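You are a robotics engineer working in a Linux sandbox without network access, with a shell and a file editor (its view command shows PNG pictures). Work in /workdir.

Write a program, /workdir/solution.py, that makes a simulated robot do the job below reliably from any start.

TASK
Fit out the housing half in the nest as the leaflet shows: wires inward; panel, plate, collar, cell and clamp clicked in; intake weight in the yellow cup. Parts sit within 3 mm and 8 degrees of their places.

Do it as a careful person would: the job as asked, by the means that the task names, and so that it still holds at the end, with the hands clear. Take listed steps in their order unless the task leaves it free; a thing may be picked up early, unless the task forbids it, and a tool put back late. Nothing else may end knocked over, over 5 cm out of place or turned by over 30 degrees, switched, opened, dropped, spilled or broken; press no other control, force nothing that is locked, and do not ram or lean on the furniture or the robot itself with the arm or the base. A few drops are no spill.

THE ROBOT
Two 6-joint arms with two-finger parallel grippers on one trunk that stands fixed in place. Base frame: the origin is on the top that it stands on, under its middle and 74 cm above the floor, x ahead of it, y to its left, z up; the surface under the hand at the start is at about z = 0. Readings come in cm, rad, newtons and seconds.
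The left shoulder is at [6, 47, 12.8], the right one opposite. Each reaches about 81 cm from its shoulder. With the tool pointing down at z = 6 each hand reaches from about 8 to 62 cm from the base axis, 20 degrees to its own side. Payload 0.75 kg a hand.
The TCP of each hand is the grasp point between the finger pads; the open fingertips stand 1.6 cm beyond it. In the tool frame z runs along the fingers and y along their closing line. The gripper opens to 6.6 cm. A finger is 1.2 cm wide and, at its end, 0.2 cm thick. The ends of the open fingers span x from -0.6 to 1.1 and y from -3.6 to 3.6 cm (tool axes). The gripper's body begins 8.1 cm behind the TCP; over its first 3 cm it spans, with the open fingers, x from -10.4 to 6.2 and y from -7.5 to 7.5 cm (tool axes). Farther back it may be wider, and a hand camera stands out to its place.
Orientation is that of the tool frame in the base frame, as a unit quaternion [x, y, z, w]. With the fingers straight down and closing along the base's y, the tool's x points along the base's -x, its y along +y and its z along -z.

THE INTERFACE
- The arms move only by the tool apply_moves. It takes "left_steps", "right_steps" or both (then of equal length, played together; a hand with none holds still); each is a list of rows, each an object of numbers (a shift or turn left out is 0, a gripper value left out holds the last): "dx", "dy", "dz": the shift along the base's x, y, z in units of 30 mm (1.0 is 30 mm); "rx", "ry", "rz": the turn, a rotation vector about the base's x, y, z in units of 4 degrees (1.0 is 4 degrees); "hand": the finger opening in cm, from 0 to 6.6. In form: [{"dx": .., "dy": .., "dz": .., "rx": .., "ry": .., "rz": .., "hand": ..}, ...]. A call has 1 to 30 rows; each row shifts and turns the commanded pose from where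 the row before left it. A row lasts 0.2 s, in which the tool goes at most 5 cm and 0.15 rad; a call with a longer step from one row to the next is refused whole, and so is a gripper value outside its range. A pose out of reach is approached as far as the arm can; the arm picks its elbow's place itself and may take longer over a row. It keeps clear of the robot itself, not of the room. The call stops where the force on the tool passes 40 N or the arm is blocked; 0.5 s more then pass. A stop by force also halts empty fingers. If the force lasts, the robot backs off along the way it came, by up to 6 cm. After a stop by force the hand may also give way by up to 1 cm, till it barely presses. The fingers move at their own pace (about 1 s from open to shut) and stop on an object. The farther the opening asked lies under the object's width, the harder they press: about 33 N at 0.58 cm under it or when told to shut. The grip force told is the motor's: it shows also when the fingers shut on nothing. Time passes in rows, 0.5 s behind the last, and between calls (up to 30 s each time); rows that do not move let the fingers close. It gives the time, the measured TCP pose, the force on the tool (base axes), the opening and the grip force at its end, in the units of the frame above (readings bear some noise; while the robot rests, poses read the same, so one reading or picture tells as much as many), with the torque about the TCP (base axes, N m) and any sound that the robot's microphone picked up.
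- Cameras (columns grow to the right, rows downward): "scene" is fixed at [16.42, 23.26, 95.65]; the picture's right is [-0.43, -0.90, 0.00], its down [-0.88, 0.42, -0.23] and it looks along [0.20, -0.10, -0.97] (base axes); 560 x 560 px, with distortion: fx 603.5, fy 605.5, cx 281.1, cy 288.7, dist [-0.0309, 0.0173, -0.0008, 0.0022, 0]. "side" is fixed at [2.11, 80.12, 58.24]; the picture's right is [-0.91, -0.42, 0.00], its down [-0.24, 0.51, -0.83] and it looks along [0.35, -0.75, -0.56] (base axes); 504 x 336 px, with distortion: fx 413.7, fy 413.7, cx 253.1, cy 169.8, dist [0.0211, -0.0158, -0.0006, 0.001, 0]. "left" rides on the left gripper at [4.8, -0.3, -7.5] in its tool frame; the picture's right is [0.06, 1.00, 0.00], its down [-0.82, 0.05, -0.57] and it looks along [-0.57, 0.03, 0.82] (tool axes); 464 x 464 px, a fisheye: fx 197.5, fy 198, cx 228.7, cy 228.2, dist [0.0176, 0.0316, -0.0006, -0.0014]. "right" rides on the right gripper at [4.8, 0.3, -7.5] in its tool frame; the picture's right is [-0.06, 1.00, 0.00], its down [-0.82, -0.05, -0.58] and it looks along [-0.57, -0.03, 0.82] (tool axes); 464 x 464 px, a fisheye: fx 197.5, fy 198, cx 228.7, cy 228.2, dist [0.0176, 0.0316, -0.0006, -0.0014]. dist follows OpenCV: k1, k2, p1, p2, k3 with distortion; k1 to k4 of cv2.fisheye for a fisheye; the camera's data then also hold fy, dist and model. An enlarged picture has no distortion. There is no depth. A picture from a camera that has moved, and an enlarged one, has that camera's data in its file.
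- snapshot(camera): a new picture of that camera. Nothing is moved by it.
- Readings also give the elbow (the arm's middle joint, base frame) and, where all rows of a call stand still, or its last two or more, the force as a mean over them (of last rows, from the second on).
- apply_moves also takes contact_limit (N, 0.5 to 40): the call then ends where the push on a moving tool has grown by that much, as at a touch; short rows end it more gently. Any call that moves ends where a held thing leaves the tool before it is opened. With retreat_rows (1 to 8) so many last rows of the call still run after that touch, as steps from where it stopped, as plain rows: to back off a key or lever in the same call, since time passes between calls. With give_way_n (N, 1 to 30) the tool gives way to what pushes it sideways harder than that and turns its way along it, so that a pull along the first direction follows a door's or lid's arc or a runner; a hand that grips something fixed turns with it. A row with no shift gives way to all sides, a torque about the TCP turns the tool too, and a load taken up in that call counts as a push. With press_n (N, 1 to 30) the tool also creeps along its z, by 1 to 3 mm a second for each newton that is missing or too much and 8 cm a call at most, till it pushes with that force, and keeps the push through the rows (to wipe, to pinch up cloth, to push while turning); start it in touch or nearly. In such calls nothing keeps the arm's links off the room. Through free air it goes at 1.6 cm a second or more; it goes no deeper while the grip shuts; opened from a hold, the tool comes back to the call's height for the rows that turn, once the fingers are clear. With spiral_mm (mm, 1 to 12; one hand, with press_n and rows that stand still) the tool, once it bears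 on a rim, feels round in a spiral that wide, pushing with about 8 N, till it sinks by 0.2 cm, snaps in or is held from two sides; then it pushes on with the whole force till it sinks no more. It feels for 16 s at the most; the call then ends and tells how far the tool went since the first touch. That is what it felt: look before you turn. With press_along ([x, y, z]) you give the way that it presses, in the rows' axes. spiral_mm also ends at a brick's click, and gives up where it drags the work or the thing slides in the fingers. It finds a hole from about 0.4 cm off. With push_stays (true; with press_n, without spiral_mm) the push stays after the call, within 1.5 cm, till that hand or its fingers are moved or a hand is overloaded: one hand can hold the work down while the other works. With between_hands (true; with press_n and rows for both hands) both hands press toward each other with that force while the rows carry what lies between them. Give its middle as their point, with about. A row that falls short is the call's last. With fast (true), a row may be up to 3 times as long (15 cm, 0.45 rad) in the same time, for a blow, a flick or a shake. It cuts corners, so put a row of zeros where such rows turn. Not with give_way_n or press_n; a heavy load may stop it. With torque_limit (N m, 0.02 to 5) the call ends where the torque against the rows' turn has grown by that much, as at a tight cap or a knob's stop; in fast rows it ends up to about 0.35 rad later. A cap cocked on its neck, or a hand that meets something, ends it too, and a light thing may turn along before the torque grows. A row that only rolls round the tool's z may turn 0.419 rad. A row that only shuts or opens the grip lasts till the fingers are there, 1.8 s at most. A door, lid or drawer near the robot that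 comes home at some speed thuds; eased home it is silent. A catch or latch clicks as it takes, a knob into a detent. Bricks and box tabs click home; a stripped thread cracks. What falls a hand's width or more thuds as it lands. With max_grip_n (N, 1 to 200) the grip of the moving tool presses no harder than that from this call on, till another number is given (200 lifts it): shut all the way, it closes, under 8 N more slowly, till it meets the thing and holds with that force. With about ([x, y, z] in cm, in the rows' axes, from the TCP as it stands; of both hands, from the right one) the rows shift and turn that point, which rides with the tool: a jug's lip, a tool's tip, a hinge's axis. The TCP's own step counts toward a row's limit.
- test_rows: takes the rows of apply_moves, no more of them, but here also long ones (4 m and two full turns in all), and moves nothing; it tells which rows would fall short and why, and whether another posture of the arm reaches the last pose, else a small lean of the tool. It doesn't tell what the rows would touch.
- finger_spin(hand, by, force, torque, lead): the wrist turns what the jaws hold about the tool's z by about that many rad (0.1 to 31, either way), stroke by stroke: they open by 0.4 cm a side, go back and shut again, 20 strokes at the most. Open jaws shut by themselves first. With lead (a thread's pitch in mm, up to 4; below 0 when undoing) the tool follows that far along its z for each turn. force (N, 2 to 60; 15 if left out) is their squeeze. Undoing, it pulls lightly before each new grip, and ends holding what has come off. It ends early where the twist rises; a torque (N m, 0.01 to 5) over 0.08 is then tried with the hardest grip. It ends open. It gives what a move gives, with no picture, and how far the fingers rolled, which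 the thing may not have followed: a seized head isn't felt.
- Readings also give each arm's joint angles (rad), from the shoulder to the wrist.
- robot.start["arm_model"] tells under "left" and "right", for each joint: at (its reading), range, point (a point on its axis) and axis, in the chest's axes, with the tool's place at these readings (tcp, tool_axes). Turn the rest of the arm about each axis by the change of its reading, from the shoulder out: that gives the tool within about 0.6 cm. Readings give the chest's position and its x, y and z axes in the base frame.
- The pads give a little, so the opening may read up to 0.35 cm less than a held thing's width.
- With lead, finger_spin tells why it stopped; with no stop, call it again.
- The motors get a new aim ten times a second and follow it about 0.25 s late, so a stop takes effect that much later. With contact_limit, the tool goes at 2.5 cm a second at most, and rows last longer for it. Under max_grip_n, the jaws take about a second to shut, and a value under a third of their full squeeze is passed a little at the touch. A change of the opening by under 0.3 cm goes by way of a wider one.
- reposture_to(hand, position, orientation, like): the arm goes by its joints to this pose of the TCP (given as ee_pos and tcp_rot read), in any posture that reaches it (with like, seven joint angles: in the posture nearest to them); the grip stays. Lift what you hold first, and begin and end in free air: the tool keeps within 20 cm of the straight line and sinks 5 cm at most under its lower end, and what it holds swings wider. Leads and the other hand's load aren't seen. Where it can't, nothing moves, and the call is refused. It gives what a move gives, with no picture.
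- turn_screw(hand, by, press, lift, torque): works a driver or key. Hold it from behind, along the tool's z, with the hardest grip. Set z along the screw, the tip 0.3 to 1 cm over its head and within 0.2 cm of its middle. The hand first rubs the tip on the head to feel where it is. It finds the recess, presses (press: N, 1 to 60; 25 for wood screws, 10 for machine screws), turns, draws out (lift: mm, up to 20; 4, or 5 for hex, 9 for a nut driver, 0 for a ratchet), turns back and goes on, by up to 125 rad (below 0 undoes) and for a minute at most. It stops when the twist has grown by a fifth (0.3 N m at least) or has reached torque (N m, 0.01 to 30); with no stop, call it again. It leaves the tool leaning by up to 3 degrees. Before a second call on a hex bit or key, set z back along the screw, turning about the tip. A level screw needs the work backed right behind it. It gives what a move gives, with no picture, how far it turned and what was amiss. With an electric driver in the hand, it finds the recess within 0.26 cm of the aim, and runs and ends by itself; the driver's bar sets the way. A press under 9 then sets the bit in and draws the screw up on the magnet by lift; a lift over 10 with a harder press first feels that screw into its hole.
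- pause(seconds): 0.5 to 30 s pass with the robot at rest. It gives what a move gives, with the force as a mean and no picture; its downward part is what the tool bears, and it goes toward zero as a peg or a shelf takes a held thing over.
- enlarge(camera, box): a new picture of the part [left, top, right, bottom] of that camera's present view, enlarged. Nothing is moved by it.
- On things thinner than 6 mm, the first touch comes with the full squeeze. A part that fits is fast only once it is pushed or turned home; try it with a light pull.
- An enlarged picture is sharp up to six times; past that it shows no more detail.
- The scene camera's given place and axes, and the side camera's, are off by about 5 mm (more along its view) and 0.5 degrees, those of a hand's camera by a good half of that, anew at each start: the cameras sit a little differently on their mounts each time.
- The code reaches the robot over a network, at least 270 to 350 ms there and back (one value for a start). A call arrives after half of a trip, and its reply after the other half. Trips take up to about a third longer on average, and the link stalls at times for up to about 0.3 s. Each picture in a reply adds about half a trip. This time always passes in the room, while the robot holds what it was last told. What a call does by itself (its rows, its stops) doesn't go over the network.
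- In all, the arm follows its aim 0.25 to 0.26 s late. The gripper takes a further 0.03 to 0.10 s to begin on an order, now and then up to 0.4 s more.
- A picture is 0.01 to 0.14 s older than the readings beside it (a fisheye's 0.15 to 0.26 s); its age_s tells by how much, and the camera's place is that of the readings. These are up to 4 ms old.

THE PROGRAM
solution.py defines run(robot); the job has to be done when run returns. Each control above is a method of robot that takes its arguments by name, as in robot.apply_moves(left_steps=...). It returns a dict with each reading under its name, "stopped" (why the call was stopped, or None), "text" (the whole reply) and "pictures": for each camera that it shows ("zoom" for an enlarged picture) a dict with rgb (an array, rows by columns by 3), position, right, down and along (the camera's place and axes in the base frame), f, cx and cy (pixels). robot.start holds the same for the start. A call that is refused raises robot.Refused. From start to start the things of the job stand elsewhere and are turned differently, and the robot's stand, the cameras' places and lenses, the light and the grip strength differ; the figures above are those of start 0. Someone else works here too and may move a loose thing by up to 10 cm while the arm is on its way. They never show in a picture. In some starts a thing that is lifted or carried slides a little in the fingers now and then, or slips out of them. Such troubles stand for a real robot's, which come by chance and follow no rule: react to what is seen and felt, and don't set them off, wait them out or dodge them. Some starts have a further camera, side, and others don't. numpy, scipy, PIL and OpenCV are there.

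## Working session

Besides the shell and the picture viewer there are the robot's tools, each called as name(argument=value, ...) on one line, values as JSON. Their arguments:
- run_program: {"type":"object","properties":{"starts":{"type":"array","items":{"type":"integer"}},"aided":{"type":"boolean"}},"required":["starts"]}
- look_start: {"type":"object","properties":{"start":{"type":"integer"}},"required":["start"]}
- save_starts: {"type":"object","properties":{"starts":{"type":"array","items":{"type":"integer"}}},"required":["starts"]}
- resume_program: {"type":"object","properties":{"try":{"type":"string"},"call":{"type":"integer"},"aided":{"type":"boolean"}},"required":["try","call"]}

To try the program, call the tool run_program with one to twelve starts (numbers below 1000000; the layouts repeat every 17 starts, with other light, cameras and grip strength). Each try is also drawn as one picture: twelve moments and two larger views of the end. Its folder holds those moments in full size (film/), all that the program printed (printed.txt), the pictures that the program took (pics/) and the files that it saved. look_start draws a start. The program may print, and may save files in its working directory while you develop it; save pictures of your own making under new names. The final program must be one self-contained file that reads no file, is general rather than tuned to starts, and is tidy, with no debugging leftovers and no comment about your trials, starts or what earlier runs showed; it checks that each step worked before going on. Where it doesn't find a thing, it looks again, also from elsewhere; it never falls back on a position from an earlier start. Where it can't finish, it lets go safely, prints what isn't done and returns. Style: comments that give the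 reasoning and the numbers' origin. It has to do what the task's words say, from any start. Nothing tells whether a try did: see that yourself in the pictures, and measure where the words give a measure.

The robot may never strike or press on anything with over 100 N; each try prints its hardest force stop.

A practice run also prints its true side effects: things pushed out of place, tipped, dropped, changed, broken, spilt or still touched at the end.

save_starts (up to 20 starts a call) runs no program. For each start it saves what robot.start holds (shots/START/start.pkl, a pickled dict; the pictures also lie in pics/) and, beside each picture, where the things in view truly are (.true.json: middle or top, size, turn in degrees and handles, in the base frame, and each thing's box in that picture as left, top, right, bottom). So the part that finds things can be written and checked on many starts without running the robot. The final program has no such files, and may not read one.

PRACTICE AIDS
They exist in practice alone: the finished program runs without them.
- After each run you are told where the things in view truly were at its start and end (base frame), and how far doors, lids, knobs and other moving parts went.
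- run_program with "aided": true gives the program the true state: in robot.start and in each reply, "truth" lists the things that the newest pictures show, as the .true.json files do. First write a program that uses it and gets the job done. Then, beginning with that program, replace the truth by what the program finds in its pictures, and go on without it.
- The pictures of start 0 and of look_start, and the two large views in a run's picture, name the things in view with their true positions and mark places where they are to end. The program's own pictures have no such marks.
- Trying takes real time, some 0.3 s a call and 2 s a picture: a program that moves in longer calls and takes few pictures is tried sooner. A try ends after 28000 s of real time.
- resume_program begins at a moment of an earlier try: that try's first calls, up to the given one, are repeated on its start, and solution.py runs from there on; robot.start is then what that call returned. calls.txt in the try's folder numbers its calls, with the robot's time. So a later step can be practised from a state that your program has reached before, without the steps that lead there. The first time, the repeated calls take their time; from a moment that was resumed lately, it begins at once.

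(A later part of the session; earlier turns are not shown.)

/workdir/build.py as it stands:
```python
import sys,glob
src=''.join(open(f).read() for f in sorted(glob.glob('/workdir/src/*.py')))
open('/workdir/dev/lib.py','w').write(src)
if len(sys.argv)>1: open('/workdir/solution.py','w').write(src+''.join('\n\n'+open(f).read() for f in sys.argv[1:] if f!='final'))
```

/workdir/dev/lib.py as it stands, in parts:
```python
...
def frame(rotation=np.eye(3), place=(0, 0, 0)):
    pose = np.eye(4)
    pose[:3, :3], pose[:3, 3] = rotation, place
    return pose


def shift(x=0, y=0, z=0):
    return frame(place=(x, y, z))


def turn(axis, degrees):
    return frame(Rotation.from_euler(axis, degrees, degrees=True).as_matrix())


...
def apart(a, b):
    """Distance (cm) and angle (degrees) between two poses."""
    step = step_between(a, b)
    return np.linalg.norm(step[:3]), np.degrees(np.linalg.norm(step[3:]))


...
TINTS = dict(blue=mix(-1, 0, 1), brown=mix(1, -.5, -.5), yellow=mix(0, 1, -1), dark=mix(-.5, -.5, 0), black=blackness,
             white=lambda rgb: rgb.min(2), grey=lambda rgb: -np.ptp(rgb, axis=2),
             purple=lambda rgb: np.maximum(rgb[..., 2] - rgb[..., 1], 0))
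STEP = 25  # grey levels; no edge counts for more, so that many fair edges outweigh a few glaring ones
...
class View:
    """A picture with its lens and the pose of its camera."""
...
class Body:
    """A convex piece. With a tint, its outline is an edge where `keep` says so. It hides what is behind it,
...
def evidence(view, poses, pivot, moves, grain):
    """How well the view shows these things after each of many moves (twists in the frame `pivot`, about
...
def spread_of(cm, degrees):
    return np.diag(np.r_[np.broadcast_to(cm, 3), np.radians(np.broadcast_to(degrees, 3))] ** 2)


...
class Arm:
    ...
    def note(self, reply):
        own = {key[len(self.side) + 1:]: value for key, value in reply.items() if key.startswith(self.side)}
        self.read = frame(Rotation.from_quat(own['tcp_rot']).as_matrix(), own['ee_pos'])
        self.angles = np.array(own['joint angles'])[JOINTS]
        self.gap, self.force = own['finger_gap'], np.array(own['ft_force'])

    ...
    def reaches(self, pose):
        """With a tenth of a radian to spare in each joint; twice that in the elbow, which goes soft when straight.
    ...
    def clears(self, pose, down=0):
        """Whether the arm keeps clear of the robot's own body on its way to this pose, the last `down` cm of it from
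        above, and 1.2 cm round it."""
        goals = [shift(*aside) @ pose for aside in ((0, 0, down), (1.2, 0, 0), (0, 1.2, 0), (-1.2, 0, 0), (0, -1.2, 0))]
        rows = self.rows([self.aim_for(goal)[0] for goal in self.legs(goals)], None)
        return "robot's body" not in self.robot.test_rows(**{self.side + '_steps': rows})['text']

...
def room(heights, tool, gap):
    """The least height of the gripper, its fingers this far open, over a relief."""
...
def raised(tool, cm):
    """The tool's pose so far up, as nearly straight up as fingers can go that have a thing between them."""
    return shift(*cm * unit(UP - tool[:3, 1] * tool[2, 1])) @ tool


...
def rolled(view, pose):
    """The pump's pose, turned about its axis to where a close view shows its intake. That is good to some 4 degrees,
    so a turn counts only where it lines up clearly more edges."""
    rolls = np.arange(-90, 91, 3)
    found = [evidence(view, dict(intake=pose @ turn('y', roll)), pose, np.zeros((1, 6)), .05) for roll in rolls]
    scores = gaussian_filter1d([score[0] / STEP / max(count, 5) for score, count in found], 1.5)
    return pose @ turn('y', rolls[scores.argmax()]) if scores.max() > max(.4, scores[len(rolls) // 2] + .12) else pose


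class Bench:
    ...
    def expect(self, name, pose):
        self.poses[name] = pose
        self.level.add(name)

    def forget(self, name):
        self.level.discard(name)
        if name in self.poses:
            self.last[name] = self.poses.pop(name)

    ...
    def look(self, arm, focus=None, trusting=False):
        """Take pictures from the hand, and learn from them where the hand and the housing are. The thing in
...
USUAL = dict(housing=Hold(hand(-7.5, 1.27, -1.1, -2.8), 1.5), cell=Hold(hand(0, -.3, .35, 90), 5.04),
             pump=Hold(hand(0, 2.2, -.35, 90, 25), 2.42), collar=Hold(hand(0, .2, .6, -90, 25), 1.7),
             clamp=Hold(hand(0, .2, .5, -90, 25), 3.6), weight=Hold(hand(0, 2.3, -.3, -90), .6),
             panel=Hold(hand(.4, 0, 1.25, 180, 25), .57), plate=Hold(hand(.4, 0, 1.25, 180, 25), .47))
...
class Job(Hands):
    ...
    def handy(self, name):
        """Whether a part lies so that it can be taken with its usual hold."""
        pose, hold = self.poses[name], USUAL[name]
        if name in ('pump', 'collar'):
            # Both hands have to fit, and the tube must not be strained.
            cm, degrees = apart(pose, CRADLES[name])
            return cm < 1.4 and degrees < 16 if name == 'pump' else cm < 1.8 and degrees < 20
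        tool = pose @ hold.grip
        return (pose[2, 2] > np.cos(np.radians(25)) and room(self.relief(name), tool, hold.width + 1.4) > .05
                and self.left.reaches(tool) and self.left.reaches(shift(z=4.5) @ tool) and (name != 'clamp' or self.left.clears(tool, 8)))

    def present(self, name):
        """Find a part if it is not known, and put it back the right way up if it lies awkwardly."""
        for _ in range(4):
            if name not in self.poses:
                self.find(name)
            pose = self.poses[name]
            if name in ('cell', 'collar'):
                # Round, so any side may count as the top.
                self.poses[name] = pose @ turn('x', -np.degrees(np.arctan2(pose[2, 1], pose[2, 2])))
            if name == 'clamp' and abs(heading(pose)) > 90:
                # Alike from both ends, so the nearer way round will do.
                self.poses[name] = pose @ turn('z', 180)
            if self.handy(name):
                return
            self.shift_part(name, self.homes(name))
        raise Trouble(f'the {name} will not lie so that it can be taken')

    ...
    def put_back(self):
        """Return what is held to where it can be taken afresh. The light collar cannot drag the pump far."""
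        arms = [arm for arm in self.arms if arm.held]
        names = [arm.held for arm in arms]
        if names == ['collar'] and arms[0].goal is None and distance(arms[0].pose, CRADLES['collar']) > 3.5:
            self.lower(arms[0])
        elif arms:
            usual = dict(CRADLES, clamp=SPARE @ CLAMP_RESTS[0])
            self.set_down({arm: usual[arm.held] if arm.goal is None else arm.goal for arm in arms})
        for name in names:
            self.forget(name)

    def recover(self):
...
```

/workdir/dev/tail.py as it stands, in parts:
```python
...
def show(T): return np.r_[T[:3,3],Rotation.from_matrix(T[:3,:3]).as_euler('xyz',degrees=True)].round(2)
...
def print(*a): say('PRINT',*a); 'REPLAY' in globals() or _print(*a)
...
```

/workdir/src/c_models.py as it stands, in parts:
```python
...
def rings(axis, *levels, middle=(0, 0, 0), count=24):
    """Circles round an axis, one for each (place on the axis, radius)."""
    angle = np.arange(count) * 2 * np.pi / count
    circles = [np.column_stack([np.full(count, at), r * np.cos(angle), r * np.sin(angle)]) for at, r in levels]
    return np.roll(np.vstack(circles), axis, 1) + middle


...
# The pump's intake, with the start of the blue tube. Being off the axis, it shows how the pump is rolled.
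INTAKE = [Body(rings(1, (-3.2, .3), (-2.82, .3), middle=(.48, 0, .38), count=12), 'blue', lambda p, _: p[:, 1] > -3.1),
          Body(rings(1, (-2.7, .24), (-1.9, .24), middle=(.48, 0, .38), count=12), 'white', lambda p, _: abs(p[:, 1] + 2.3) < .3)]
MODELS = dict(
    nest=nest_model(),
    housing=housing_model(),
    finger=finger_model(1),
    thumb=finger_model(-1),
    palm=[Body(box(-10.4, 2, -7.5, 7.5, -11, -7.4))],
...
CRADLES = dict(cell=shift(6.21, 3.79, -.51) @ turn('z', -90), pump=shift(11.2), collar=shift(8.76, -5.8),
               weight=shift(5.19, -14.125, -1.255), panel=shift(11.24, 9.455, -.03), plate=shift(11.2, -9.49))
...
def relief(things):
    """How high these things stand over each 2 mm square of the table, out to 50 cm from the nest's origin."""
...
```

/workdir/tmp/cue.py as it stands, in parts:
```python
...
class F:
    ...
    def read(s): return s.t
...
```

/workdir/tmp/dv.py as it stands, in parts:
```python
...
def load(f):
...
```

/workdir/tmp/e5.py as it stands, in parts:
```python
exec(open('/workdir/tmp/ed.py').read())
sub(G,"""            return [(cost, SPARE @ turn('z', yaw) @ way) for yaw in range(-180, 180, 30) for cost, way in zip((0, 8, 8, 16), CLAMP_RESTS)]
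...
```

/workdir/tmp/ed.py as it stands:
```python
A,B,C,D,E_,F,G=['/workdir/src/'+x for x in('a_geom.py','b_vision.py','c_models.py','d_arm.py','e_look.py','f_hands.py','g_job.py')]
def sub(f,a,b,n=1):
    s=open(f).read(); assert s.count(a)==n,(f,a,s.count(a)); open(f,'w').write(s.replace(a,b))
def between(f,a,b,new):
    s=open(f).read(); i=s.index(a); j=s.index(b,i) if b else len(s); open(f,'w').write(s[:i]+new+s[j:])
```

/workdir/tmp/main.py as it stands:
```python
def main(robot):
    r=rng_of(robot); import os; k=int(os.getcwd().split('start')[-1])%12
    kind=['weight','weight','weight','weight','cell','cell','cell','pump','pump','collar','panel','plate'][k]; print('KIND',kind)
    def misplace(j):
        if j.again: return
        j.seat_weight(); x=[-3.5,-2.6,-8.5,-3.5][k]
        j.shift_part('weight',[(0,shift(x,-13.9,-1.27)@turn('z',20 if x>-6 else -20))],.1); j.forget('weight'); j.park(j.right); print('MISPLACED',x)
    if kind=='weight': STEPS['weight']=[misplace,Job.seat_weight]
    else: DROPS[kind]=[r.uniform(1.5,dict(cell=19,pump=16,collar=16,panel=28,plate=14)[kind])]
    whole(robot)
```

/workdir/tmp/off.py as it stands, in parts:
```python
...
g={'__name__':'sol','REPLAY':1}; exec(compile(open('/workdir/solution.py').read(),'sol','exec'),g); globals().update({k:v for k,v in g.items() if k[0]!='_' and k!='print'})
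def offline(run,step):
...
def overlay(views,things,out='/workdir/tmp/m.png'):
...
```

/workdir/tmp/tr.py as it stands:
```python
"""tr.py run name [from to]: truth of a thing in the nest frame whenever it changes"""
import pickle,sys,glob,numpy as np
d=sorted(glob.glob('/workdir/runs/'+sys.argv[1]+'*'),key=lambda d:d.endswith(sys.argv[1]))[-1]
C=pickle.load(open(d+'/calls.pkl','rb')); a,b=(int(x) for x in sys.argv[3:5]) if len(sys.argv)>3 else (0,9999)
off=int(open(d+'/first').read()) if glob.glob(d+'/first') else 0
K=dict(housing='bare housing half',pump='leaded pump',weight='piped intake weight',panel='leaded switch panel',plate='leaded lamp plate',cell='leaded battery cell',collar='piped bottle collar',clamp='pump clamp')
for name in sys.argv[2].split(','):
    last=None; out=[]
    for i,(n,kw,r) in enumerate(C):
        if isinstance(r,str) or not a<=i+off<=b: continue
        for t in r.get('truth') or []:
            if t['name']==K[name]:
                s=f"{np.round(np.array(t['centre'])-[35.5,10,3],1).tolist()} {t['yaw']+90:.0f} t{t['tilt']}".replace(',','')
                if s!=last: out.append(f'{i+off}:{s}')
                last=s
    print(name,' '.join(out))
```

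View /workdir/tmp/m.png

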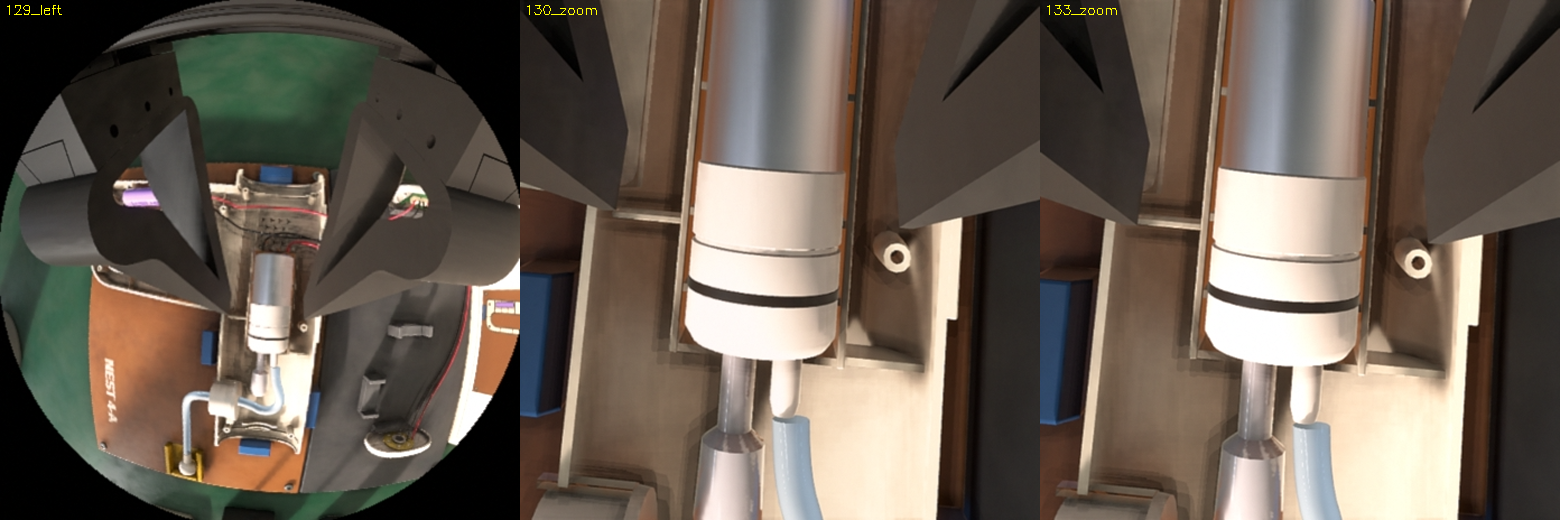

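```bash
cd /workdir; cat >> tmp/off.py <<'E'
def feeder(j,run):
    d=glob.glob('/workdir/runs/'+run)[0]; C=pickle.load(open(d+'/calls.pkl','rb'))
    files=sorted((f for f in glob.glob(d+'/pics/*.png') if '/000_' not in f),key=lambda f:int(f.split('/')[-1].split('_')[0]))
    W=dict(zip([i for i,c in enumerate(C) if i and not isinstance(c[2],str) and c[2]['pictures']],files)); Q=[]
    def nxt(**k):
        i=Q.pop(0); r=dict(C[i][2]); r['pictures']={k:dict(p,rgb=cv2.imread(W[i])[:,:,::-1].copy()) for k,p in r['pictures'].items()}; return r
    j.robot.snapshot=j.robot.enlarge=nxt; return C,Q
E
cat > tmp/t4.py <<'E'
exec(open('/workdir/tmp/off.py').read())
import re,copy
data=[]
g['rolled']=lambda v,p:(got.append((v,p)),p)[1]
for d in sorted(glob.glob('/workdir/runs/040*')+glob.glob('/workdir/runs/035*')):
    run=d.split('/')[-1]; seen={}
    for l in open(d+'/log.txt'):
        m=re.match(r' *(\d+) fit \d+ v2 .*pump ([\d.]+)/\d+ \[([^\]]*)\]',l)
        if m: seen[int(m[1])]=np.array(m[3].split(),float)
    j=offline(run,'begin'); C,Q=feeder(j,run); done=set()
    for n,p in seen.items():
        mv=max(i for i in range(n) if C[i][0]=='apply_moves'); arm=j.left
        key=(round(p[0]/3),round(p[2]))
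        if C[mv][2]['left_finger_gap']<2.7 or key in done or C[n][1]['camera']!='left': continue
        done.add(key); arm.note(C[mv][2]); arm.doubt[6:,6:]+=spread_of(.5,1.5); j.expect('housing',np.eye(4)); j.inside={'cell'}; j.forget('cell')
        j.poses['pump']=frame(Rotation.from_euler('xyz',[p[3],0,p[5]],degrees=True).as_matrix(),p[:3]); got=[]; Q[:]=[n-1,n]
        j.look(arm,'pump'); v,pose=got[0]; t=[t['tilt'] for t in C[n][2].get('truth',[]) if t['name']=='leaded pump']
        data.append((run,n,dict(rgb=v.rgb,focal=v.focal,centre=v.centre,dist=v.dist,fisheye=v.fisheye,pose=v.pose),pose,t))
pickle.dump(data,open('/workdir/tmp/rolls.pkl','wb')); print(len(data))
E
timeout 570 python3 tmp/t4.py
cat > tmp/t5.py <<'E'
exec(open('/workdir/tmp/off.py').read())
TINTS['sky']=lambda rgb: np.maximum(rgb[...,2]-rgb[...,0],0)
TINTS['aqua']=lambda rgb: rgb[...,1]-rgb[...,0]
rolls=np.arange(-90,91,3)
for run,n,d,pose,t in pickle.load(open('/workdir/tmp/rolls.pkl','rb')):
    v=View.__new__(View); v.__dict__.update(d); v.hiders=[]; v.channels={}; out=[]
    for tint in('blue','sky','aqua'):
        MODELS['intake'][0].tint=tint
        f=[evidence(v,dict(intake=pose@turn('y',r)),pose,np.zeros((1,6)),.05) for r in rolls]
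        s=gaussian_filter1d([a[0]/STEP/max(c,5) for a,c in f],1.5); far=np.abs(rolls)>20
        out.append(f"{rolls[s.argmax()]:4d} {s.max():.2f} c{s[30]:.2f} f{s[far].max():.2f}")
    print(run[2:3]+run[-3:],n,round(pose[0,3]),t,*out,sep='|')
E
python3 tmp/t5.py
```

```text
47
5102|60|11|[0]|   0 0.59 c0.59 f0.59|   0 0.59 c0.59 f0.59|   0 0.57 c0.57 f0.54
5102|104|0|[3]|   0 0.54 c0.54 f0.47|   0 0.54 c0.54 f0.45|   0 0.52 c0.52 f0.45
5103|62|11|[0]|   0 0.57 c0.57 f0.53|   0 0.57 c0.57 f0.53|   0 0.56 c0.56 f0.51
5103|106|0|[0]|   0 0.59 c0.59 f0.53|   0 0.58 c0.58 f0.44|   0 0.57 c0.57 f0.46
5104|64|11|[0]|   0 0.58 c0.58 f0.57|   0 0.58 c0.58 f0.57|   0 0.56 c0.56 f0.52
5104|107|0|[0]|   3 0.56 c0.56 f0.49|   0 0.57 c0.57 f0.45|   0 0.55 c0.55 f0.44
5105|63|11|[0]|   0 0.54 c0.54 f0.47|   0 0.54 c0.54 f0.51|   0 0.54 c0.54 f0.49
5105|105|0|[0]|   3 0.57 c0.55 f0.48|   3 0.55 c0.53 f0.43|   3 0.55 c0.54 f0.45
5106|59|11|[0]|   0 0.56 c0.56 f0.56| -90 0.57 c0.57 f0.57|   0 0.56 c0.56 f0.54
5106|97|0|[0]|   0 0.60 c0.60 f0.53|   0 0.58 c0.58 f0.44|   0 0.57 c0.57 f0.47
5107|64|11|[0]| -84 0.62 c0.60 f0.62| -84 0.62 c0.60 f0.62|  -3 0.58 c0.58 f0.54
5107|112|0|[5]|   0 0.59 c0.59 f0.47|   0 0.59 c0.59 f0.46|   0 0.57 c0.57 f0.43
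5108|65|11|[0]|   0 0.58 c0.58 f0.54|   0 0.58 c0.58 f0.55|  -3 0.58 c0.57 f0.51
5108|109|0|[13]| -12 0.55 c0.27 f0.43| -12 0.53 c0.20 f0.40| -12 0.53 c0.21 f0.41
5109|60|11|[0]|   0 0.58 c0.58 f0.55|   0 0.58 c0.58 f0.55|  -3 0.56 c0.56 f0.52
5109|100|0|[0]|   3 0.60 c0.59 f0.50|   3 0.59 c0.59 f0.43|   0 0.58 c0.58 f0.45
5110|62|11|[0]|   0 0.58 c0.58 f0.55|   0 0.58 c0.58 f0.55|   0 0.57 c0.57 f0.54
5110|113|0|[0]|   3 0.59 c0.59 f0.47|   0 0.58 c0.58 f0.42|   0 0.57 c0.57 f0.42
5111|101|11|[0]|   0 0.54 c0.54 f0.50|   3 0.55 c0.55 f0.53|   0 0.54 c0.54 f0.51
5111|142|0|[0]|   3 0.58 c0.58 f0.55|   0 0.56 c0.56 f0.47|   0 0.57 c0.57 f0.50
5112|60|11|[0]|   0 0.54 c0.54 f0.47|   3 0.56 c0.56 f0.55|   0 0.54 c0.54 f0.49
5112|102|0|[0]|   0 0.58 c0.58 f0.46|   0 0.56 c0.56 f0.42|   0 0.57 c0.57 f0.43
5113|61|11|[0]|   3 0.57 c0.57 f0.56|   3 0.57 c0.57 f0.56|   0 0.56 c0.56 f0.53
5113|101|0|[6]|   3 0.56 c0.55 f0.49|   3 0.55 c0.54 f0.45|   0 0.55 c0.55 f0.45
0120|63|11|[0]|   0 0.59 c0.59 f0.58|   0 0.59 c0.59 f0.58|   0 0.57 c0.57 f0.54
0120|159|0|[0]|   3 0.59 c0.59 f0.48|   3 0.59 c0.59 f0.44|   3 0.57 c0.57 f0.42
0121|61|11|[0]| -87 0.59 c0.57 f0.59| -87 0.59 c0.57 f0.59|   0 0.56 c0.56 f0.54
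0121|106|0|[1]|   0 0.59 c0.59 f0.48|   0 0.59 c0.59 f0.47|   0 0.57 c0.57 f0.44
0122|59|11|[0]|   0 0.53 c0.53 f0.49|   0 0.54 c0.54 f0.51|   0 0.53 c0.53 f0.49
0122|105|0|[1]|   0 0.57 c0.57 f0.47|   0 0.56 c0.56 f0.41|   0 0.56 c0.56 f0.43
0123|59|11|[0]|   0 0.54 c0.54 f0.48|   0 0.55 c0.55 f0.53|   0 0.54 c0.54 f0.49
0123|103|0|[2]| -78 0.54 c0.25 f0.54| -78 0.48 c0.22 f0.48| -78 0.51 c0.23 f0.51
0125|112|11|[0]|   0 0.58 c0.58 f0.55|   3 0.58 c0.58 f0.56|   0 0.56 c0.56 f0.53
0125|155|0|[4]|   0 0.59 c0.59 f0.47|   0 0.58 c0.58 f0.43|   0 0.57 c0.57 f0.42
0126|143|11|[0]|   3 0.60 c0.60 f0.60|   3 0.60 c0.60 f0.60|   0 0.58 c0.58 f0.55
0126|183|0|[0]|   3 0.59 c0.58 f0.49|   0 0.59 c0.59 f0.48|   0 0.56 c0.56 f0.45
0127|62|11|[0]| -84 0.58 c0.58 f0.58| -84 0.58 c0.58 f0.58|   0 0.56 c0.56 f0.54
0127|106|4|[6]|   3 0.66 c0.65 f0.48|   3 0.66 c0.65 f0.47|   3 0.58 c0.58 f0.45
0128|65|11|[0]|   0 0.55 c0.55 f0.50|   0 0.56 c0.56 f0.56|   0 0.55 c0.55 f0.52
0128|111|0|[20]| -15 0.53 c0.39 f0.47| -15 0.51 c0.31 f0.47| -18 0.48 c0.30 f0.44
0128|246|0|[3]|   0 0.59 c0.59 f0.55|   0 0.58 c0.58 f0.47|   0 0.58 c0.58 f0.50
0129|60|11|[0]|   3 0.58 c0.57 f0.52|   3 0.58 c0.57 f0.53|   0 0.56 c0.56 f0.50
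0129|175|0|[4]|   0 0.57 c0.57 f0.46|   0 0.56 c0.56 f0.39|   0 0.56 c0.56 f0.41
0130|64|11|[0]|   0 0.57 c0.57 f0.56|   0 0.57 c0.57 f0.56|   0 0.56 c0.56 f0.53
0130|111|0|[3]|   0 0.58 c0.58 f0.52|   0 0.58 c0.58 f0.46|  -3 0.56 c0.56 f0.45
0131|66|11|[0]| -69 0.47 c0.08 f0.47| -66 0.47 c0.07 f0.47| -69 0.45 c0.08 f0.45
0131|107|0|[0]|  -3 0.52 c0.52 f0.41|  -3 0.51 c0.50 f0.40|  -3 0.51 c0.50 f0.40
```

```bash
cd /workdir; cat > tmp/t6.py <<'E'
exec(open('/workdir/tmp/off.py').read())
V=[];T=[]
for run,n,d,pose,t in pickle.load(open('/workdir/tmp/rolls.pkl','rb')):
    if (run[-3:],n) in(('123',103),('131',66),('127',62)):
        v=View.__new__(View); v.__dict__.update(d); v.hiders=[]; v.channels={}; V.append(v); T.append(dict(pump=pose)); print(show(pose))
overlay(V,T)
E
python3 tmp/t6.py; grep -E "^ *6[3-9] .*v2" runs/040_start131/log.txt | cut -c1-220
```

```text
[ 0.32  0.06  0.01 -0.02  0.   -0.2 ]
[11.23  0.06  0.01 -0.02  0.   -0.03]
[11.17  0.22  0.01 -0.02  0.    0.12]
 66 fit 73 v2 housing 0.67/95 [ 0.04 -0.02  0.    0.04 -0.03  0.74] | pump 0.64/137 [11.15  0.08  0.01 -0.02 -0.04  0.17] | nest 0.87/39 [-0.01  0.03  0.01 -0.14 -0.13  0.  ]
 69 fit 75 v2 housing 0.65/92 [ 0.03 -0.03  0.    0.01 -0.06  0.63] | pump 0.66/140 [11.16  0.1   0.01 -0.02 -0.03  0.2 ] | nest 0.81/39 [-0.02  0.    0.    0.03  0.   -0.  ]
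```

View /workdir/tmp/m.png

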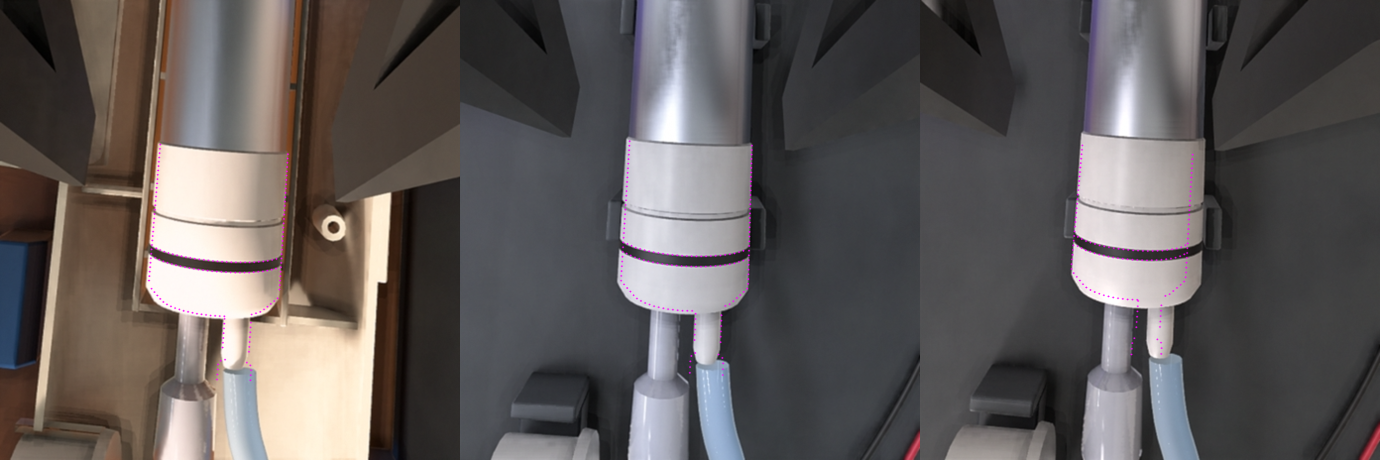

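```bash
cd /workdir; cat > tmp/t7.py <<'E'
exec(open('/workdir/tmp/off.py').read())
TINTS['sky']=lambda rgb: np.maximum(rgb[...,2]-rgb[...,0],0)
data=[]
for run,n,d,pose,t in pickle.load(open('/workdir/tmp/rolls.pkl','rb')):
    v=View.__new__(View); v.__dict__.update(d); v.hiders=[]; v.channels={}; data.append((run,n,v,pose,t))
white=MODELS['intake'][1]
def tube(x,r,dx=0,tint='blue'): return Body(np.vstack([rings(1,(-3.6,r),middle=(x+dx,0,.38),count=12),rings(1,(-2.95,r),middle=(x,0,.38),count=12)]),tint,lambda p,_:abs(p[:,1]+3.25)<.25)
if len(sys.argv)<2:
  for dx in(0,.08):
    for r in(.27,.31):
        out=[]
        for x in(.46,.5,.54,.58,.62):
            MODELS['intake']=[tube(x,r,dx)]
            s=[(lambda a,c:a[0]/STEP/max(c,5))(*evidence(v,dict(intake=pose),pose,np.zeros((1,6)),.05)) for _,_,v,pose,t in data if t and t[0]<5]; out.append(f'{np.mean(s):.2f}')
        print(dx,r,*out)
else:
    rolls=np.arange(-90,91,3); x,r,dx=map(float,sys.argv[1:4])
    for run,n,v,pose,t in data:
        out=[]
        for tint in('blue','sky'):
            MODELS['intake']=[tube(x,r,dx,tint),white]
            f=[evidence(v,dict(intake=pose@turn('y',r)),pose,np.zeros((1,6)),.05) for r in rolls]
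            s=gaussian_filter1d([a[0]/STEP/max(c,5) for a,c in f],1.5)
            out.append(f"{rolls[s.argmax()]:4d} {s.max():.2f} c{s[30]:.2f} n{s[rolls<-30].max():.2f} p{s[rolls>30].max():.2f}")
        if t[0]>4 or run[-3:] in('123','131','127','106','107','121'): print(run[2:3]+run[-3:],n,round(pose[0,3]),t,*out,sep='|')
E
python3 tmp/t7.py
```

```text
0 0.27 -0.05 0.02 0.27 0.63 0.82
0 0.31 -0.02 0.04 0.26 0.62 0.84
0.08 0.27 -0.00 0.20 0.60 0.86 0.70
0.08 0.31 0.03 0.20 0.59 0.86 0.77
```

```bash
cd /workdir; python3 tmp/t7.py .58 .3 .08
```

```text
5106|59|11|[0]|   0 0.79 c0.79 n0.51 p0.41|   0 0.79 c0.79 n0.51 p0.43
5106|97|0|[0]|   3 0.95 c0.93 n0.51 p0.67|   3 0.82 c0.82 n0.43 p0.57
5107|64|11|[0]|   3 0.95 c0.94 n0.54 p0.64|   3 0.95 c0.94 n0.54 p0.64
5107|112|0|[5]|   3 0.96 c0.96 n0.41 p0.72|   3 0.96 c0.96 n0.40 p0.71
5108|109|0|[13]| -15 0.87 c0.14 n0.40 p0.54| -15 0.75 c0.13 n0.34 p0.47
5113|101|0|[6]|   3 0.96 c0.96 n0.45 p0.73|   3 0.94 c0.93 n0.42 p0.68
0121|61|11|[0]|   0 0.89 c0.89 n0.50 p0.52|   0 0.89 c0.89 n0.50 p0.52
0121|106|0|[1]|   3 0.96 c0.95 n0.41 p0.71|   3 0.95 c0.94 n0.40 p0.69
0123|59|11|[0]|   0 0.72 c0.72 n0.49 p0.38|   0 0.68 c0.68 n0.48 p0.35
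0123|103|0|[2]|   3 0.62 c0.61 n0.48 p0.50| -78 0.44 c0.34 n0.44 p0.26
0127|62|11|[0]|   0 0.90 c0.90 n0.51 p0.49|   0 0.90 c0.90 n0.51 p0.49
0127|106|4|[6]|  -3 0.63 c0.63 n0.39 p0.43|  -3 0.63 c0.63 n0.39 p0.43
0128|111|0|[20]| -15 0.79 c0.17 n0.44 p0.50| -18 0.68 c0.17 n0.34 p0.48
0131|66|11|[0]| -69 0.43 c0.04 n0.43 p0.09| -69 0.43 c0.04 n0.43 p0.11
0131|107|0|[0]|   0 0.92 c0.92 n0.32 p0.64|   0 0.85 c0.85 n0.27 p0.56
```

```bash
cd /workdir; cat > tmp/e6.py <<'E'
exec(open('/workdir/tmp/ed.py').read())
sub(C,"""INTAKE = [Body(rings(1, (-3.2, .3), (-2.82, .3), middle=(.48, 0, .38), count=12), 'blue', lambda p, _: p[:, 1] > -3.1),
""","""INTAKE = [Body(np.vstack([rings(1, (y, .3), middle=(x, 0, .38), count=12) for x, y in ((.57, -2.95), (.65, -3.6))]),
               'blue', lambda p, _: abs(p[:, 1] + 3.25) < .25),
""")
sub(E_,"""That is good to some 4 degrees,
    so a turn counts only where it lines up clearly more edges.\"\"\"""","""That is good to some 4 degrees,
    so a turn counts only where it lines up clearly more edges. The outlet's tube can pass for half of them.\"\"\"""")
sub(E_,"max(.4, scores[len(rolls) // 2] + .12)","max(.56, scores[len(rolls) // 2] + .15)")
between(G,"        if name in ('pump', 'collar'):\n            # Both hands","    def present(",'''        arm, tool = self.right if name == 'collar' else self.left, pose @ hold.grip
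        if name in ('pump', 'collar'):
            # Both hands have to fit, and the tube must not be strained.
            cm, degrees = apart(pose, CRADLES[name])
            return degrees < 5 and cm < .5 or degrees < 16 and cm < 1.5 and arm.reaches(raised(tool, 2.2))
        return (pose[2, 2] > np.cos(np.radians(25)) and room(self.relief(name), tool, hold.width + 1.4) > .05
                and arm.reaches(tool) and arm.reaches(shift(z=4.5) @ tool) and (name != 'clamp' or arm.clears(tool, 8)))

''')
sub(G,"""        for name in names:
            self.forget(name)
""","""        for name in names + ['collar'] * ('pump' in names):
            self.forget(name)
""")
E
python3 tmp/e6.py; python3 build.py dev/tail.py tmp/main.py
cat > tmp/t8.py <<'E'
exec(open('/workdir/tmp/off.py').read())
for run in('040_start127','040_start120','040_start131'):
    j=offline(run,'seat_cell'); print([[int(j.right.reaches(raised(CRADLES['collar']@turn('y',t)@USUAL['collar'].grip,h))) for h in(0,2.2,4)] for t in(-15,-8,0,8,15)],[int(j.left.reaches(raised(CRADLES['pump']@turn('y',t)@USUAL['pump'].grip,2.2))) for t in(-15,0,15)])
E
python3 tmp/t8.py; for s in 124 130; do grep -E "plan " runs/040_start$s/log.txt | tail -12 | awk '!s[$3 $4]++' | cut -c1-100; done; python3 tmp/tr.py 040_start124 cell,housing 80 150 | cut -c1-500; python3 tmp/tr.py 040_start130 panel,housing 180 220 | cut -c1-500; grep -E "v3 (cell|panel)" runs/040_start1{24,30}/log.txt | awk '{print $1,$2}' | uniq
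```

```text
[[1, 1, 1], [1, 1, 1], [1, 1, 1], [1, 0, 0], [0, 0, 0]] [1, 1, 1]
[[1, 1, 1], [1, 1, 1], [1, 1, 1], [1, 1, 1], [0, 0, 0]] [1, 1, 1]
[[1, 1, 1], [1, 1, 1], [1, 1, 1], [1, 1, 0], [0, 0, 0]] [1, 1, 1]
 62 plan cell [  6.12   4.87  -0.58   0.     9.87 -98.1 ]
 62 plan left 1.43 tip [ 1.3  0.  -0.2] slant 10 0 goal [  6.   4.  -1.   0.   0. -90.]
171 plan panel [   0.21   12.5    -1.55 -132.14   -7.54  -13.62]
171 plan left 5.64 tip [-0.   0.1  0.4] slant 23 20 goal [  8.  14.  -3. -90.   0.   0.]
cell 80:[6.2 3.5 -0.5] 270 t35 122:[6.2 3.8 -0.5] 269 t36 123:[6.2 3.5 -0.5] 270 t35 124:[6.1 3.6 2.4] -89 t35 125:[1.5 6.0 -0.2] 153 t114 126:[1.8 6.5 -0.4] 132 t114
housing 80:[-6.0 -0.1 -1.0] 0 t0 125:[-5.9 0.2 -1.0] -2 t0
panel 180:[0.1 12.8 -1.5] 170 t131 181:[0.2 12.8 -1.5] 172 t131 182:[0.0 13.0 3.8] 171 t130 183:[7.2 14.4 -0.2] 21 t88 184:[7.2 14.4 -0.2] 20 t88 185:[7.3 14.4 -0.2] 20 t88 187:[7.6 14.5 -1.0] 74 t90 190:[7.5 14.5 -2.3] 76 t90 191:[7.4 14.5 -2.4] 78 t90 192:[7.5 14.5 -2.4] 80 t90 193:[7.4 14.4 -2.4] 83 t90 194:[7.3 14.5 -2.6] 91 t90 195:[7.3 14.5 -2.6] 175 t90
housing 180:[-5.9 0.2 -1.0] -2 t0
runs/040_start124/log.txt: 62
runs/040_start124/log.txt: 92
runs/040_start124/log.txt:103 fit
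runs/040_start124/log.txt:114 fit
runs/040_start124/log.txt:141 fit
runs/040_start130/log.txt:171 fit
runs/040_start130/log.txt:208 fit
```

```bash
cd /workdir && wc -l src/*.py && ls runs | tail -15 && ls runs/040_start130 runs/040_start124 | head -80
```

```text
   67 src/a_geom.py
  320 src/b_vision.py
  204 src/c_models.py
  283 src/d_arm.py
  329 src/e_look.py
  203 src/f_hands.py
  335 src/g_job.py
 1741 total
039_start125
039_start126
039_start127
040_start120
040_start121
040_start122
040_start123
040_start124
040_start125
040_start126
040_start127
040_start128
040_start129
040_start130
040_start131
runs/040_start124:
calls.pkl
calls.txt
film
film.png
log.txt
pics
plan_141.pkl
plan_62.pkl
printed.txt
solution.py
state_19.pkl

runs/040_start130:
calls.pkl
calls.txt
film
film.png
log.txt
pics
plan_171.pkl
plan_208.pkl
printed.txt
solution.py
state_102.pkl
state_111.pkl
state_139.pkl
state_143.pkl
state_19.pkl
state_59.pkl
```

```bash
cd /workdir && cat src/f_hands.py
```

```text
# ---------------------------------------------------------------- handling
# A hold is the tool's pose in a thing's frame, the thing's width between the pads, how much less firm it is than
# the best, and how far (cm) the thing may be carried with it.
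Hold = namedtuple('Hold', 'grip width cost far', defaults=[0, np.inf])
# The holds for fitting. They keep the fingertips out of the housing's pockets and off the wires and tubes. The lean
# lets the camera see past the fingers, brings the far cradles within reach and parts the hands on pump and collar.
USUAL = dict(housing=Hold(hand(-7.5, 1.27, -1.1, -2.8), 1.5), cell=Hold(hand(0, -.3, .35, 90), 5.04),
             pump=Hold(hand(0, 2.2, -.35, 90, 25), 2.42), collar=Hold(hand(0, .2, .6, -90, 25), 1.7),
             clamp=Hold(hand(0, .2, .5, -90, 25), 3.6), weight=Hold(hand(0, 2.3, -.3, -90), .6),
             panel=Hold(hand(.4, 0, 1.25, 180, 25), .57), plate=Hold(hand(.4, 0, 1.25, 180, 25), .47))
PALE = 'collar', 'panel', 'plate'
SLANT = 53  # degrees; at more, the hand's camera comes as low as the fingertips


def holds(points, yaw, width, lean, depths, turns=(np.eye(4),), asides=(0,)):
    """Holds round these points, with the fingertips so deep past them and their middle so far aside. They face either
    way, lean by up to `lean` degrees, and come in each of these turns. What is listed first is firmest."""
    return [Hold(turned @ shift(*point) @ turn('ZY', (way, leant)) @ hand(.3 + aside, 0, -depth), width,
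                 3 * (depths[0] - depth) + .3 * points.index(point) + abs(aside))
            for point in points for way in (yaw, yaw - 180) for leant in range(-lean, lean + 1, 5) for depth in depths
            for turned in turns for aside in asides]


def oval_holds(name):
    """By the faces, by the ends, or across the middle. To stand up an oval that lies flat, the hand takes it by the ends
    and slants by 45 degrees, so that only a corner of each fingertip gets low enough. Across the middle, a finger
    pinches the wires; that serves only to shift an oval whose end lies against something."""
    across = holds([(x, 0, 0) for x in (0, -.7, .7, -1.3, 1.3, -1.9, 1.9)], 0, 3.35, 15, (.15, 0), [turn('x', 90), turn('x', -90)])
    return (holds([(0, 0, 1.25)], 0, USUAL[name].width, 50, (0,)) + holds([(0, 0, 0)], 90, 5.64, 140, (.4, .2, .1), asides=(0, -.4, .4))
            + [hold._replace(cost=hold.cost + 5, far=3.5) for hold in across])


# The holds for picking up a part that has fallen.
HOLDS = dict(
    cell=holds([(x, 0, 0) for x in (0, -1, 1)], 0, 1.43, 30, (.4, .2)) + holds([(0, 0, 0)], 90, 5.04, 25, (-.1, -.35)),
    pump=holds([(0, y, 0) for y in (2.2, 1.2, .2)], 90, 2.42, 25, (.4, .2), [turn('y', roll) for roll in range(-90, 91, 10)]),
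    collar=holds([(0, 0, 0)], 90, 1.7, 25, (-.6,)) + holds([(-.2, 0, 0)], 0, 2.55, 90, (.4, .2)),
    clamp=holds([(0, 0, .5)], 90, 3.6, 180, (.3, 0, -.3))
    + holds([(x, 0, .8) for x in (1.2, -1.2)], 0, 1.6, 40, (.4,), [np.eye(4), shift(z=1.6) @ turn('x', 180)]),
    weight=holds([(0, y, 0) for y in (2, 1.2, 2.6, 3.2, 3.8)], 90, .62, 25, (.35,)) + holds([(0, 0, 0)], 90, 1.5, 15, (.3, .1)),
    **{name: oval_holds(name) for name in OVALS})


class Hands(Bench):
    """Picking up, carrying and setting down."""

    def __init__(self, robot):
        super().__init__(robot)
        self.missed = Counter()  # how often each kind of hold has come up empty

    def relief(self, without):
        return relief({name: pose for name, pose in self.resting().items() if name != without})

    def approach(self, arm, name, hold, height, opening):
        """Bring the open fingers this high over a hold, and look at the thing from there."""
        over, gap = raised(self.poses[name] @ hold.grip, height), min(hold.width + opening, OPEN)
        if not arm.is_at(over, .6) or abs(arm.gap - gap) > .3:
            arm.move(*filter(arm.reaches, [over @ shift(z=-3)]), over, wobble=1.3, gap=gap)
            self.see(arm, name)

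    def pick(self, arm, name, hold, heights=(2.2,), opening=1.4):
        """Look at the thing from each of these heights, then take it."""
        def over(height):
            return raised(self.poses[name] @ hold.grip, height)

        self.approach(arm, name, hold, heights[0], opening)
        for height in heights[1:]:
            settle({arm: over(height)}, .25)
            self.see(arm, name)
        if not arm.is_at(over(heights[-1]), .4):
            settle({arm: over(heights[-1])}, .25)
            self.see(arm, name)
        wanted = over(0)
        self.forget(name)
        settle({arm: wanted}, .15)
        arm.fingers(0)
        # The pads centre the thing and square it up; along them it stays where it was.
        offset = untwist(inv(arm.pose @ TIP) @ wanted @ TIP) * [1, 0, 1, 0, 1, 0]
        arm.held, arm.width, arm.goal, arm.snapped = name, hold.width, None, False
        arm.gripped = arm.in_hand = TIP @ twist(offset) @ inv(hold.grip @ TIP)
        if not arm.grips():
            self.missed[name, hold.width, hold.cost] += 1
            raise Trouble(f'the fingers missed the {name}')

    def let_go(self, arm, wider=.8):
        """Open a little, so as not to shove what stands near, and rise from the thing."""
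        self.last[arm.held], arm.held = arm.pose @ arm.in_hand, None
        arm.fingers(arm.width + wider)
        self.withdraw(arm)

    def withdraw(self, arm):
        with suppress(OutOfReach):
            arm.move(raised(arm.pose, 4.5), speed=5)

    def place(self, name):
        return PLACES[name] if name in ('housing', 'weight') else self.poses['housing'] @ PLACES[name]

    def over(self, arm, height, x=0, y=0):
        """The tool's pose that has the held thing so high over where it is bound for, and so far aside."""
        # The collar's flange has to pass the inner end of its seat, and the right hand skids 1.4 mm that way as it presses.
        goal = shift(.22 * (arm.held == 'collar')) @ self.place(arm.held) if arm.goal is None else arm.goal
        return shift(x, y, height) @ goal @ inv(arm.in_hand)

    def carry(self, arms, clear, *way):
        """Lift what the arms hold to the height `clear` over where it is bound for, and take it along a way
        of (height, x, y) from there."""
        rises = {arm: self.over(arm, clear)[2, 3] - arm.pose[2, 3] for arm in arms}
        if max(rises.values()) > .2:
            with suppress(OutOfReach):
                move({arm: [shift(z=max(rise, 0)) @ arm.pose] for arm, rise in rises.items()}, speed=5)
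        move({arm: [self.over(arm, *point) for point in way] for arm in arms}, speed=6, wobble=1.3)

    def bring(self, arms, heights, within=.1):
        """Lower what the arms hold by stages, with a look before each."""
        for height in heights:
            for arm in arms:
                if not arm.grips():
                    raise Trouble(f'the {arm.held} has left the fingers')
                if arm.goal is None:
                    # Over the white housing a white part shows too few edges to be measured anew.
                    self.see(arm, arm.held, trusting=arm.held in PALE)
                else:
                    self.look(arm, arm.held)
            settle({arm: self.over(arm, height) for arm in arms}, within if height == heights[-1] else .2)

    def set_down(self, goals, gap=.15):
        """Take what each of these arms holds to a pose, and let it go this high over it."""
        arms = list(goals)
        for arm in arms:
            arm.goal = goals[arm]
        now, goal = arm.pose @ arm.in_hand, arm.goal
        slotted = arm.held in OVALS and bool(goal[2, 2] > .9)
        if distance(now, goal) < 1.5 and apart(now, goal)[1] < 20:
            self.carry(arms, 1.3, [1.3])
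            heights = [1.2 if slotted else gap]
        else:
            # 4 cm over the housing's rim, the longest part clears all that is fitted. The weight just clears the rim,
            # for its tube would lift the housing.
            clear = np.clip(now[2, 3] + 2.5, 1.3 if arm.held == 'weight' else 4, 5) - goal[2, 3]
            self.carry(arms, clear, [clear], [2.4])
            heights = [1.5, 1.2 if slotted else gap]
        # A thing that touches down early is let go where it is.
        with suppress(Blocked):
            self.bring(arms, heights)
            for aside in (0, .2, -.2, .4, -.4) * slotted:
                # The cradle's slot is only 2 mm wider than an oval, and one that meets a rib stays 8 mm high.
                settle({arm: self.over(arm, 1.2, 0, aside)}, .1)
                arm.press(self.over(arm, 0, 0, aside), 1)
                if (arm.pose @ arm.in_hand - goal)[2, 3] < .5:
                    break
        for arm in arms[::-1]:
            self.let_go(arm)

    def lower(self, arm):
        """Set the held thing down on whatever is straight under it."""
        heights, corners = self.relief(arm.held), corners_of(arm.held, arm.pose @ arm.in_hand)
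        fall = min(heights_over(heights, corners).min(), room(heights, arm.pose, arm.gap + .8)) - .2
        with suppress(OutOfReach):
            arm.move(shift(z=-max(fall, 0)) @ arm.pose, speed=3)
        self.let_go(arm)

    def plan(self, name, goals, gap):
        """The arm, hold and goal with which a part can be taken as it lies and set down, with the gripper clear
        of all else at both ends and as upright as may be. Each goal comes with a cost."""
        pose, heights, plans = self.poses[name], self.relief(name), []
        for hold in HOLDS[name]:
            start = pose @ hold.grip
            if slant(start) < SLANT and (spare := min(room(heights, start, hold.width + way) for way in (0, 1, 1.3))) > 0:
                hidden = inv(hold.grip)[0, 3] < -1  # the fingers would be between the camera and the part
                demerit = hold.cost + 2 * self.missed[name, hold.width, hold.cost] + hidden - 4 * min(spare, .3)
                for cost, goal in goals:
                    end = goal @ hold.grip
                    if distance(pose, goal) < hold.far and slant(end) < SLANT \
                            and room(heights, shift(z=gap) @ end, hold.width + .8) > .05:
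                        # A hand that slants by 30 degrees is as unwelcome as 2 mm less room or a half turn.
                        cost += (slant(start) ** 2 + slant(end) ** 2) / 1000 + apart(start, end)[1] / 200
                        plans.append((cost + demerit, hold, goal))
        barred = set()
        for _, hold, goal in sorted(plans, key=lambda plan: plan[0]):
            ends = pose @ hold.grip, goal @ hold.grip
            for arm in self.arms:
                if (arm, id(hold)) not in barred and all(arm.reaches(shift(z=z) @ end) for z in (4.5, 0) for end in ends) \
                        and abs(arm.solve(ends[0])[0][5] - arm.solve(ends[1])[0][5]) < 3:
                    # Only the clamp, having no wires, can get near the robot's body.
                    if name != 'clamp' or arm.clears(ends[0], 7):
                        return arm, hold, goal
                    barred.add((arm, id(hold)))
        raise Trouble(f'the {name} lies out of the fingers\' reach')

    def shift_part(self, name, goals, gap=.15):
        """Take a part as it lies and set it down at one of these goals. How it then lies has to be seen anew."""
        for _ in range(3):
            pose, (arm, hold, goal) = self.poses[name], self.plan(name, goals, gap)
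            self.park(self.left if arm is self.right else self.right)
            self.approach(arm, name, hold, 3.5, 1)
            # Seen from so near, it may turn out to need another hold.
            if apart(pose, self.poses[name])[1] < 10:
                break
        self.pick(arm, name, hold, (3.5, 2), opening=1)
        self.set_down({arm: goal}, gap)
        return arm
```

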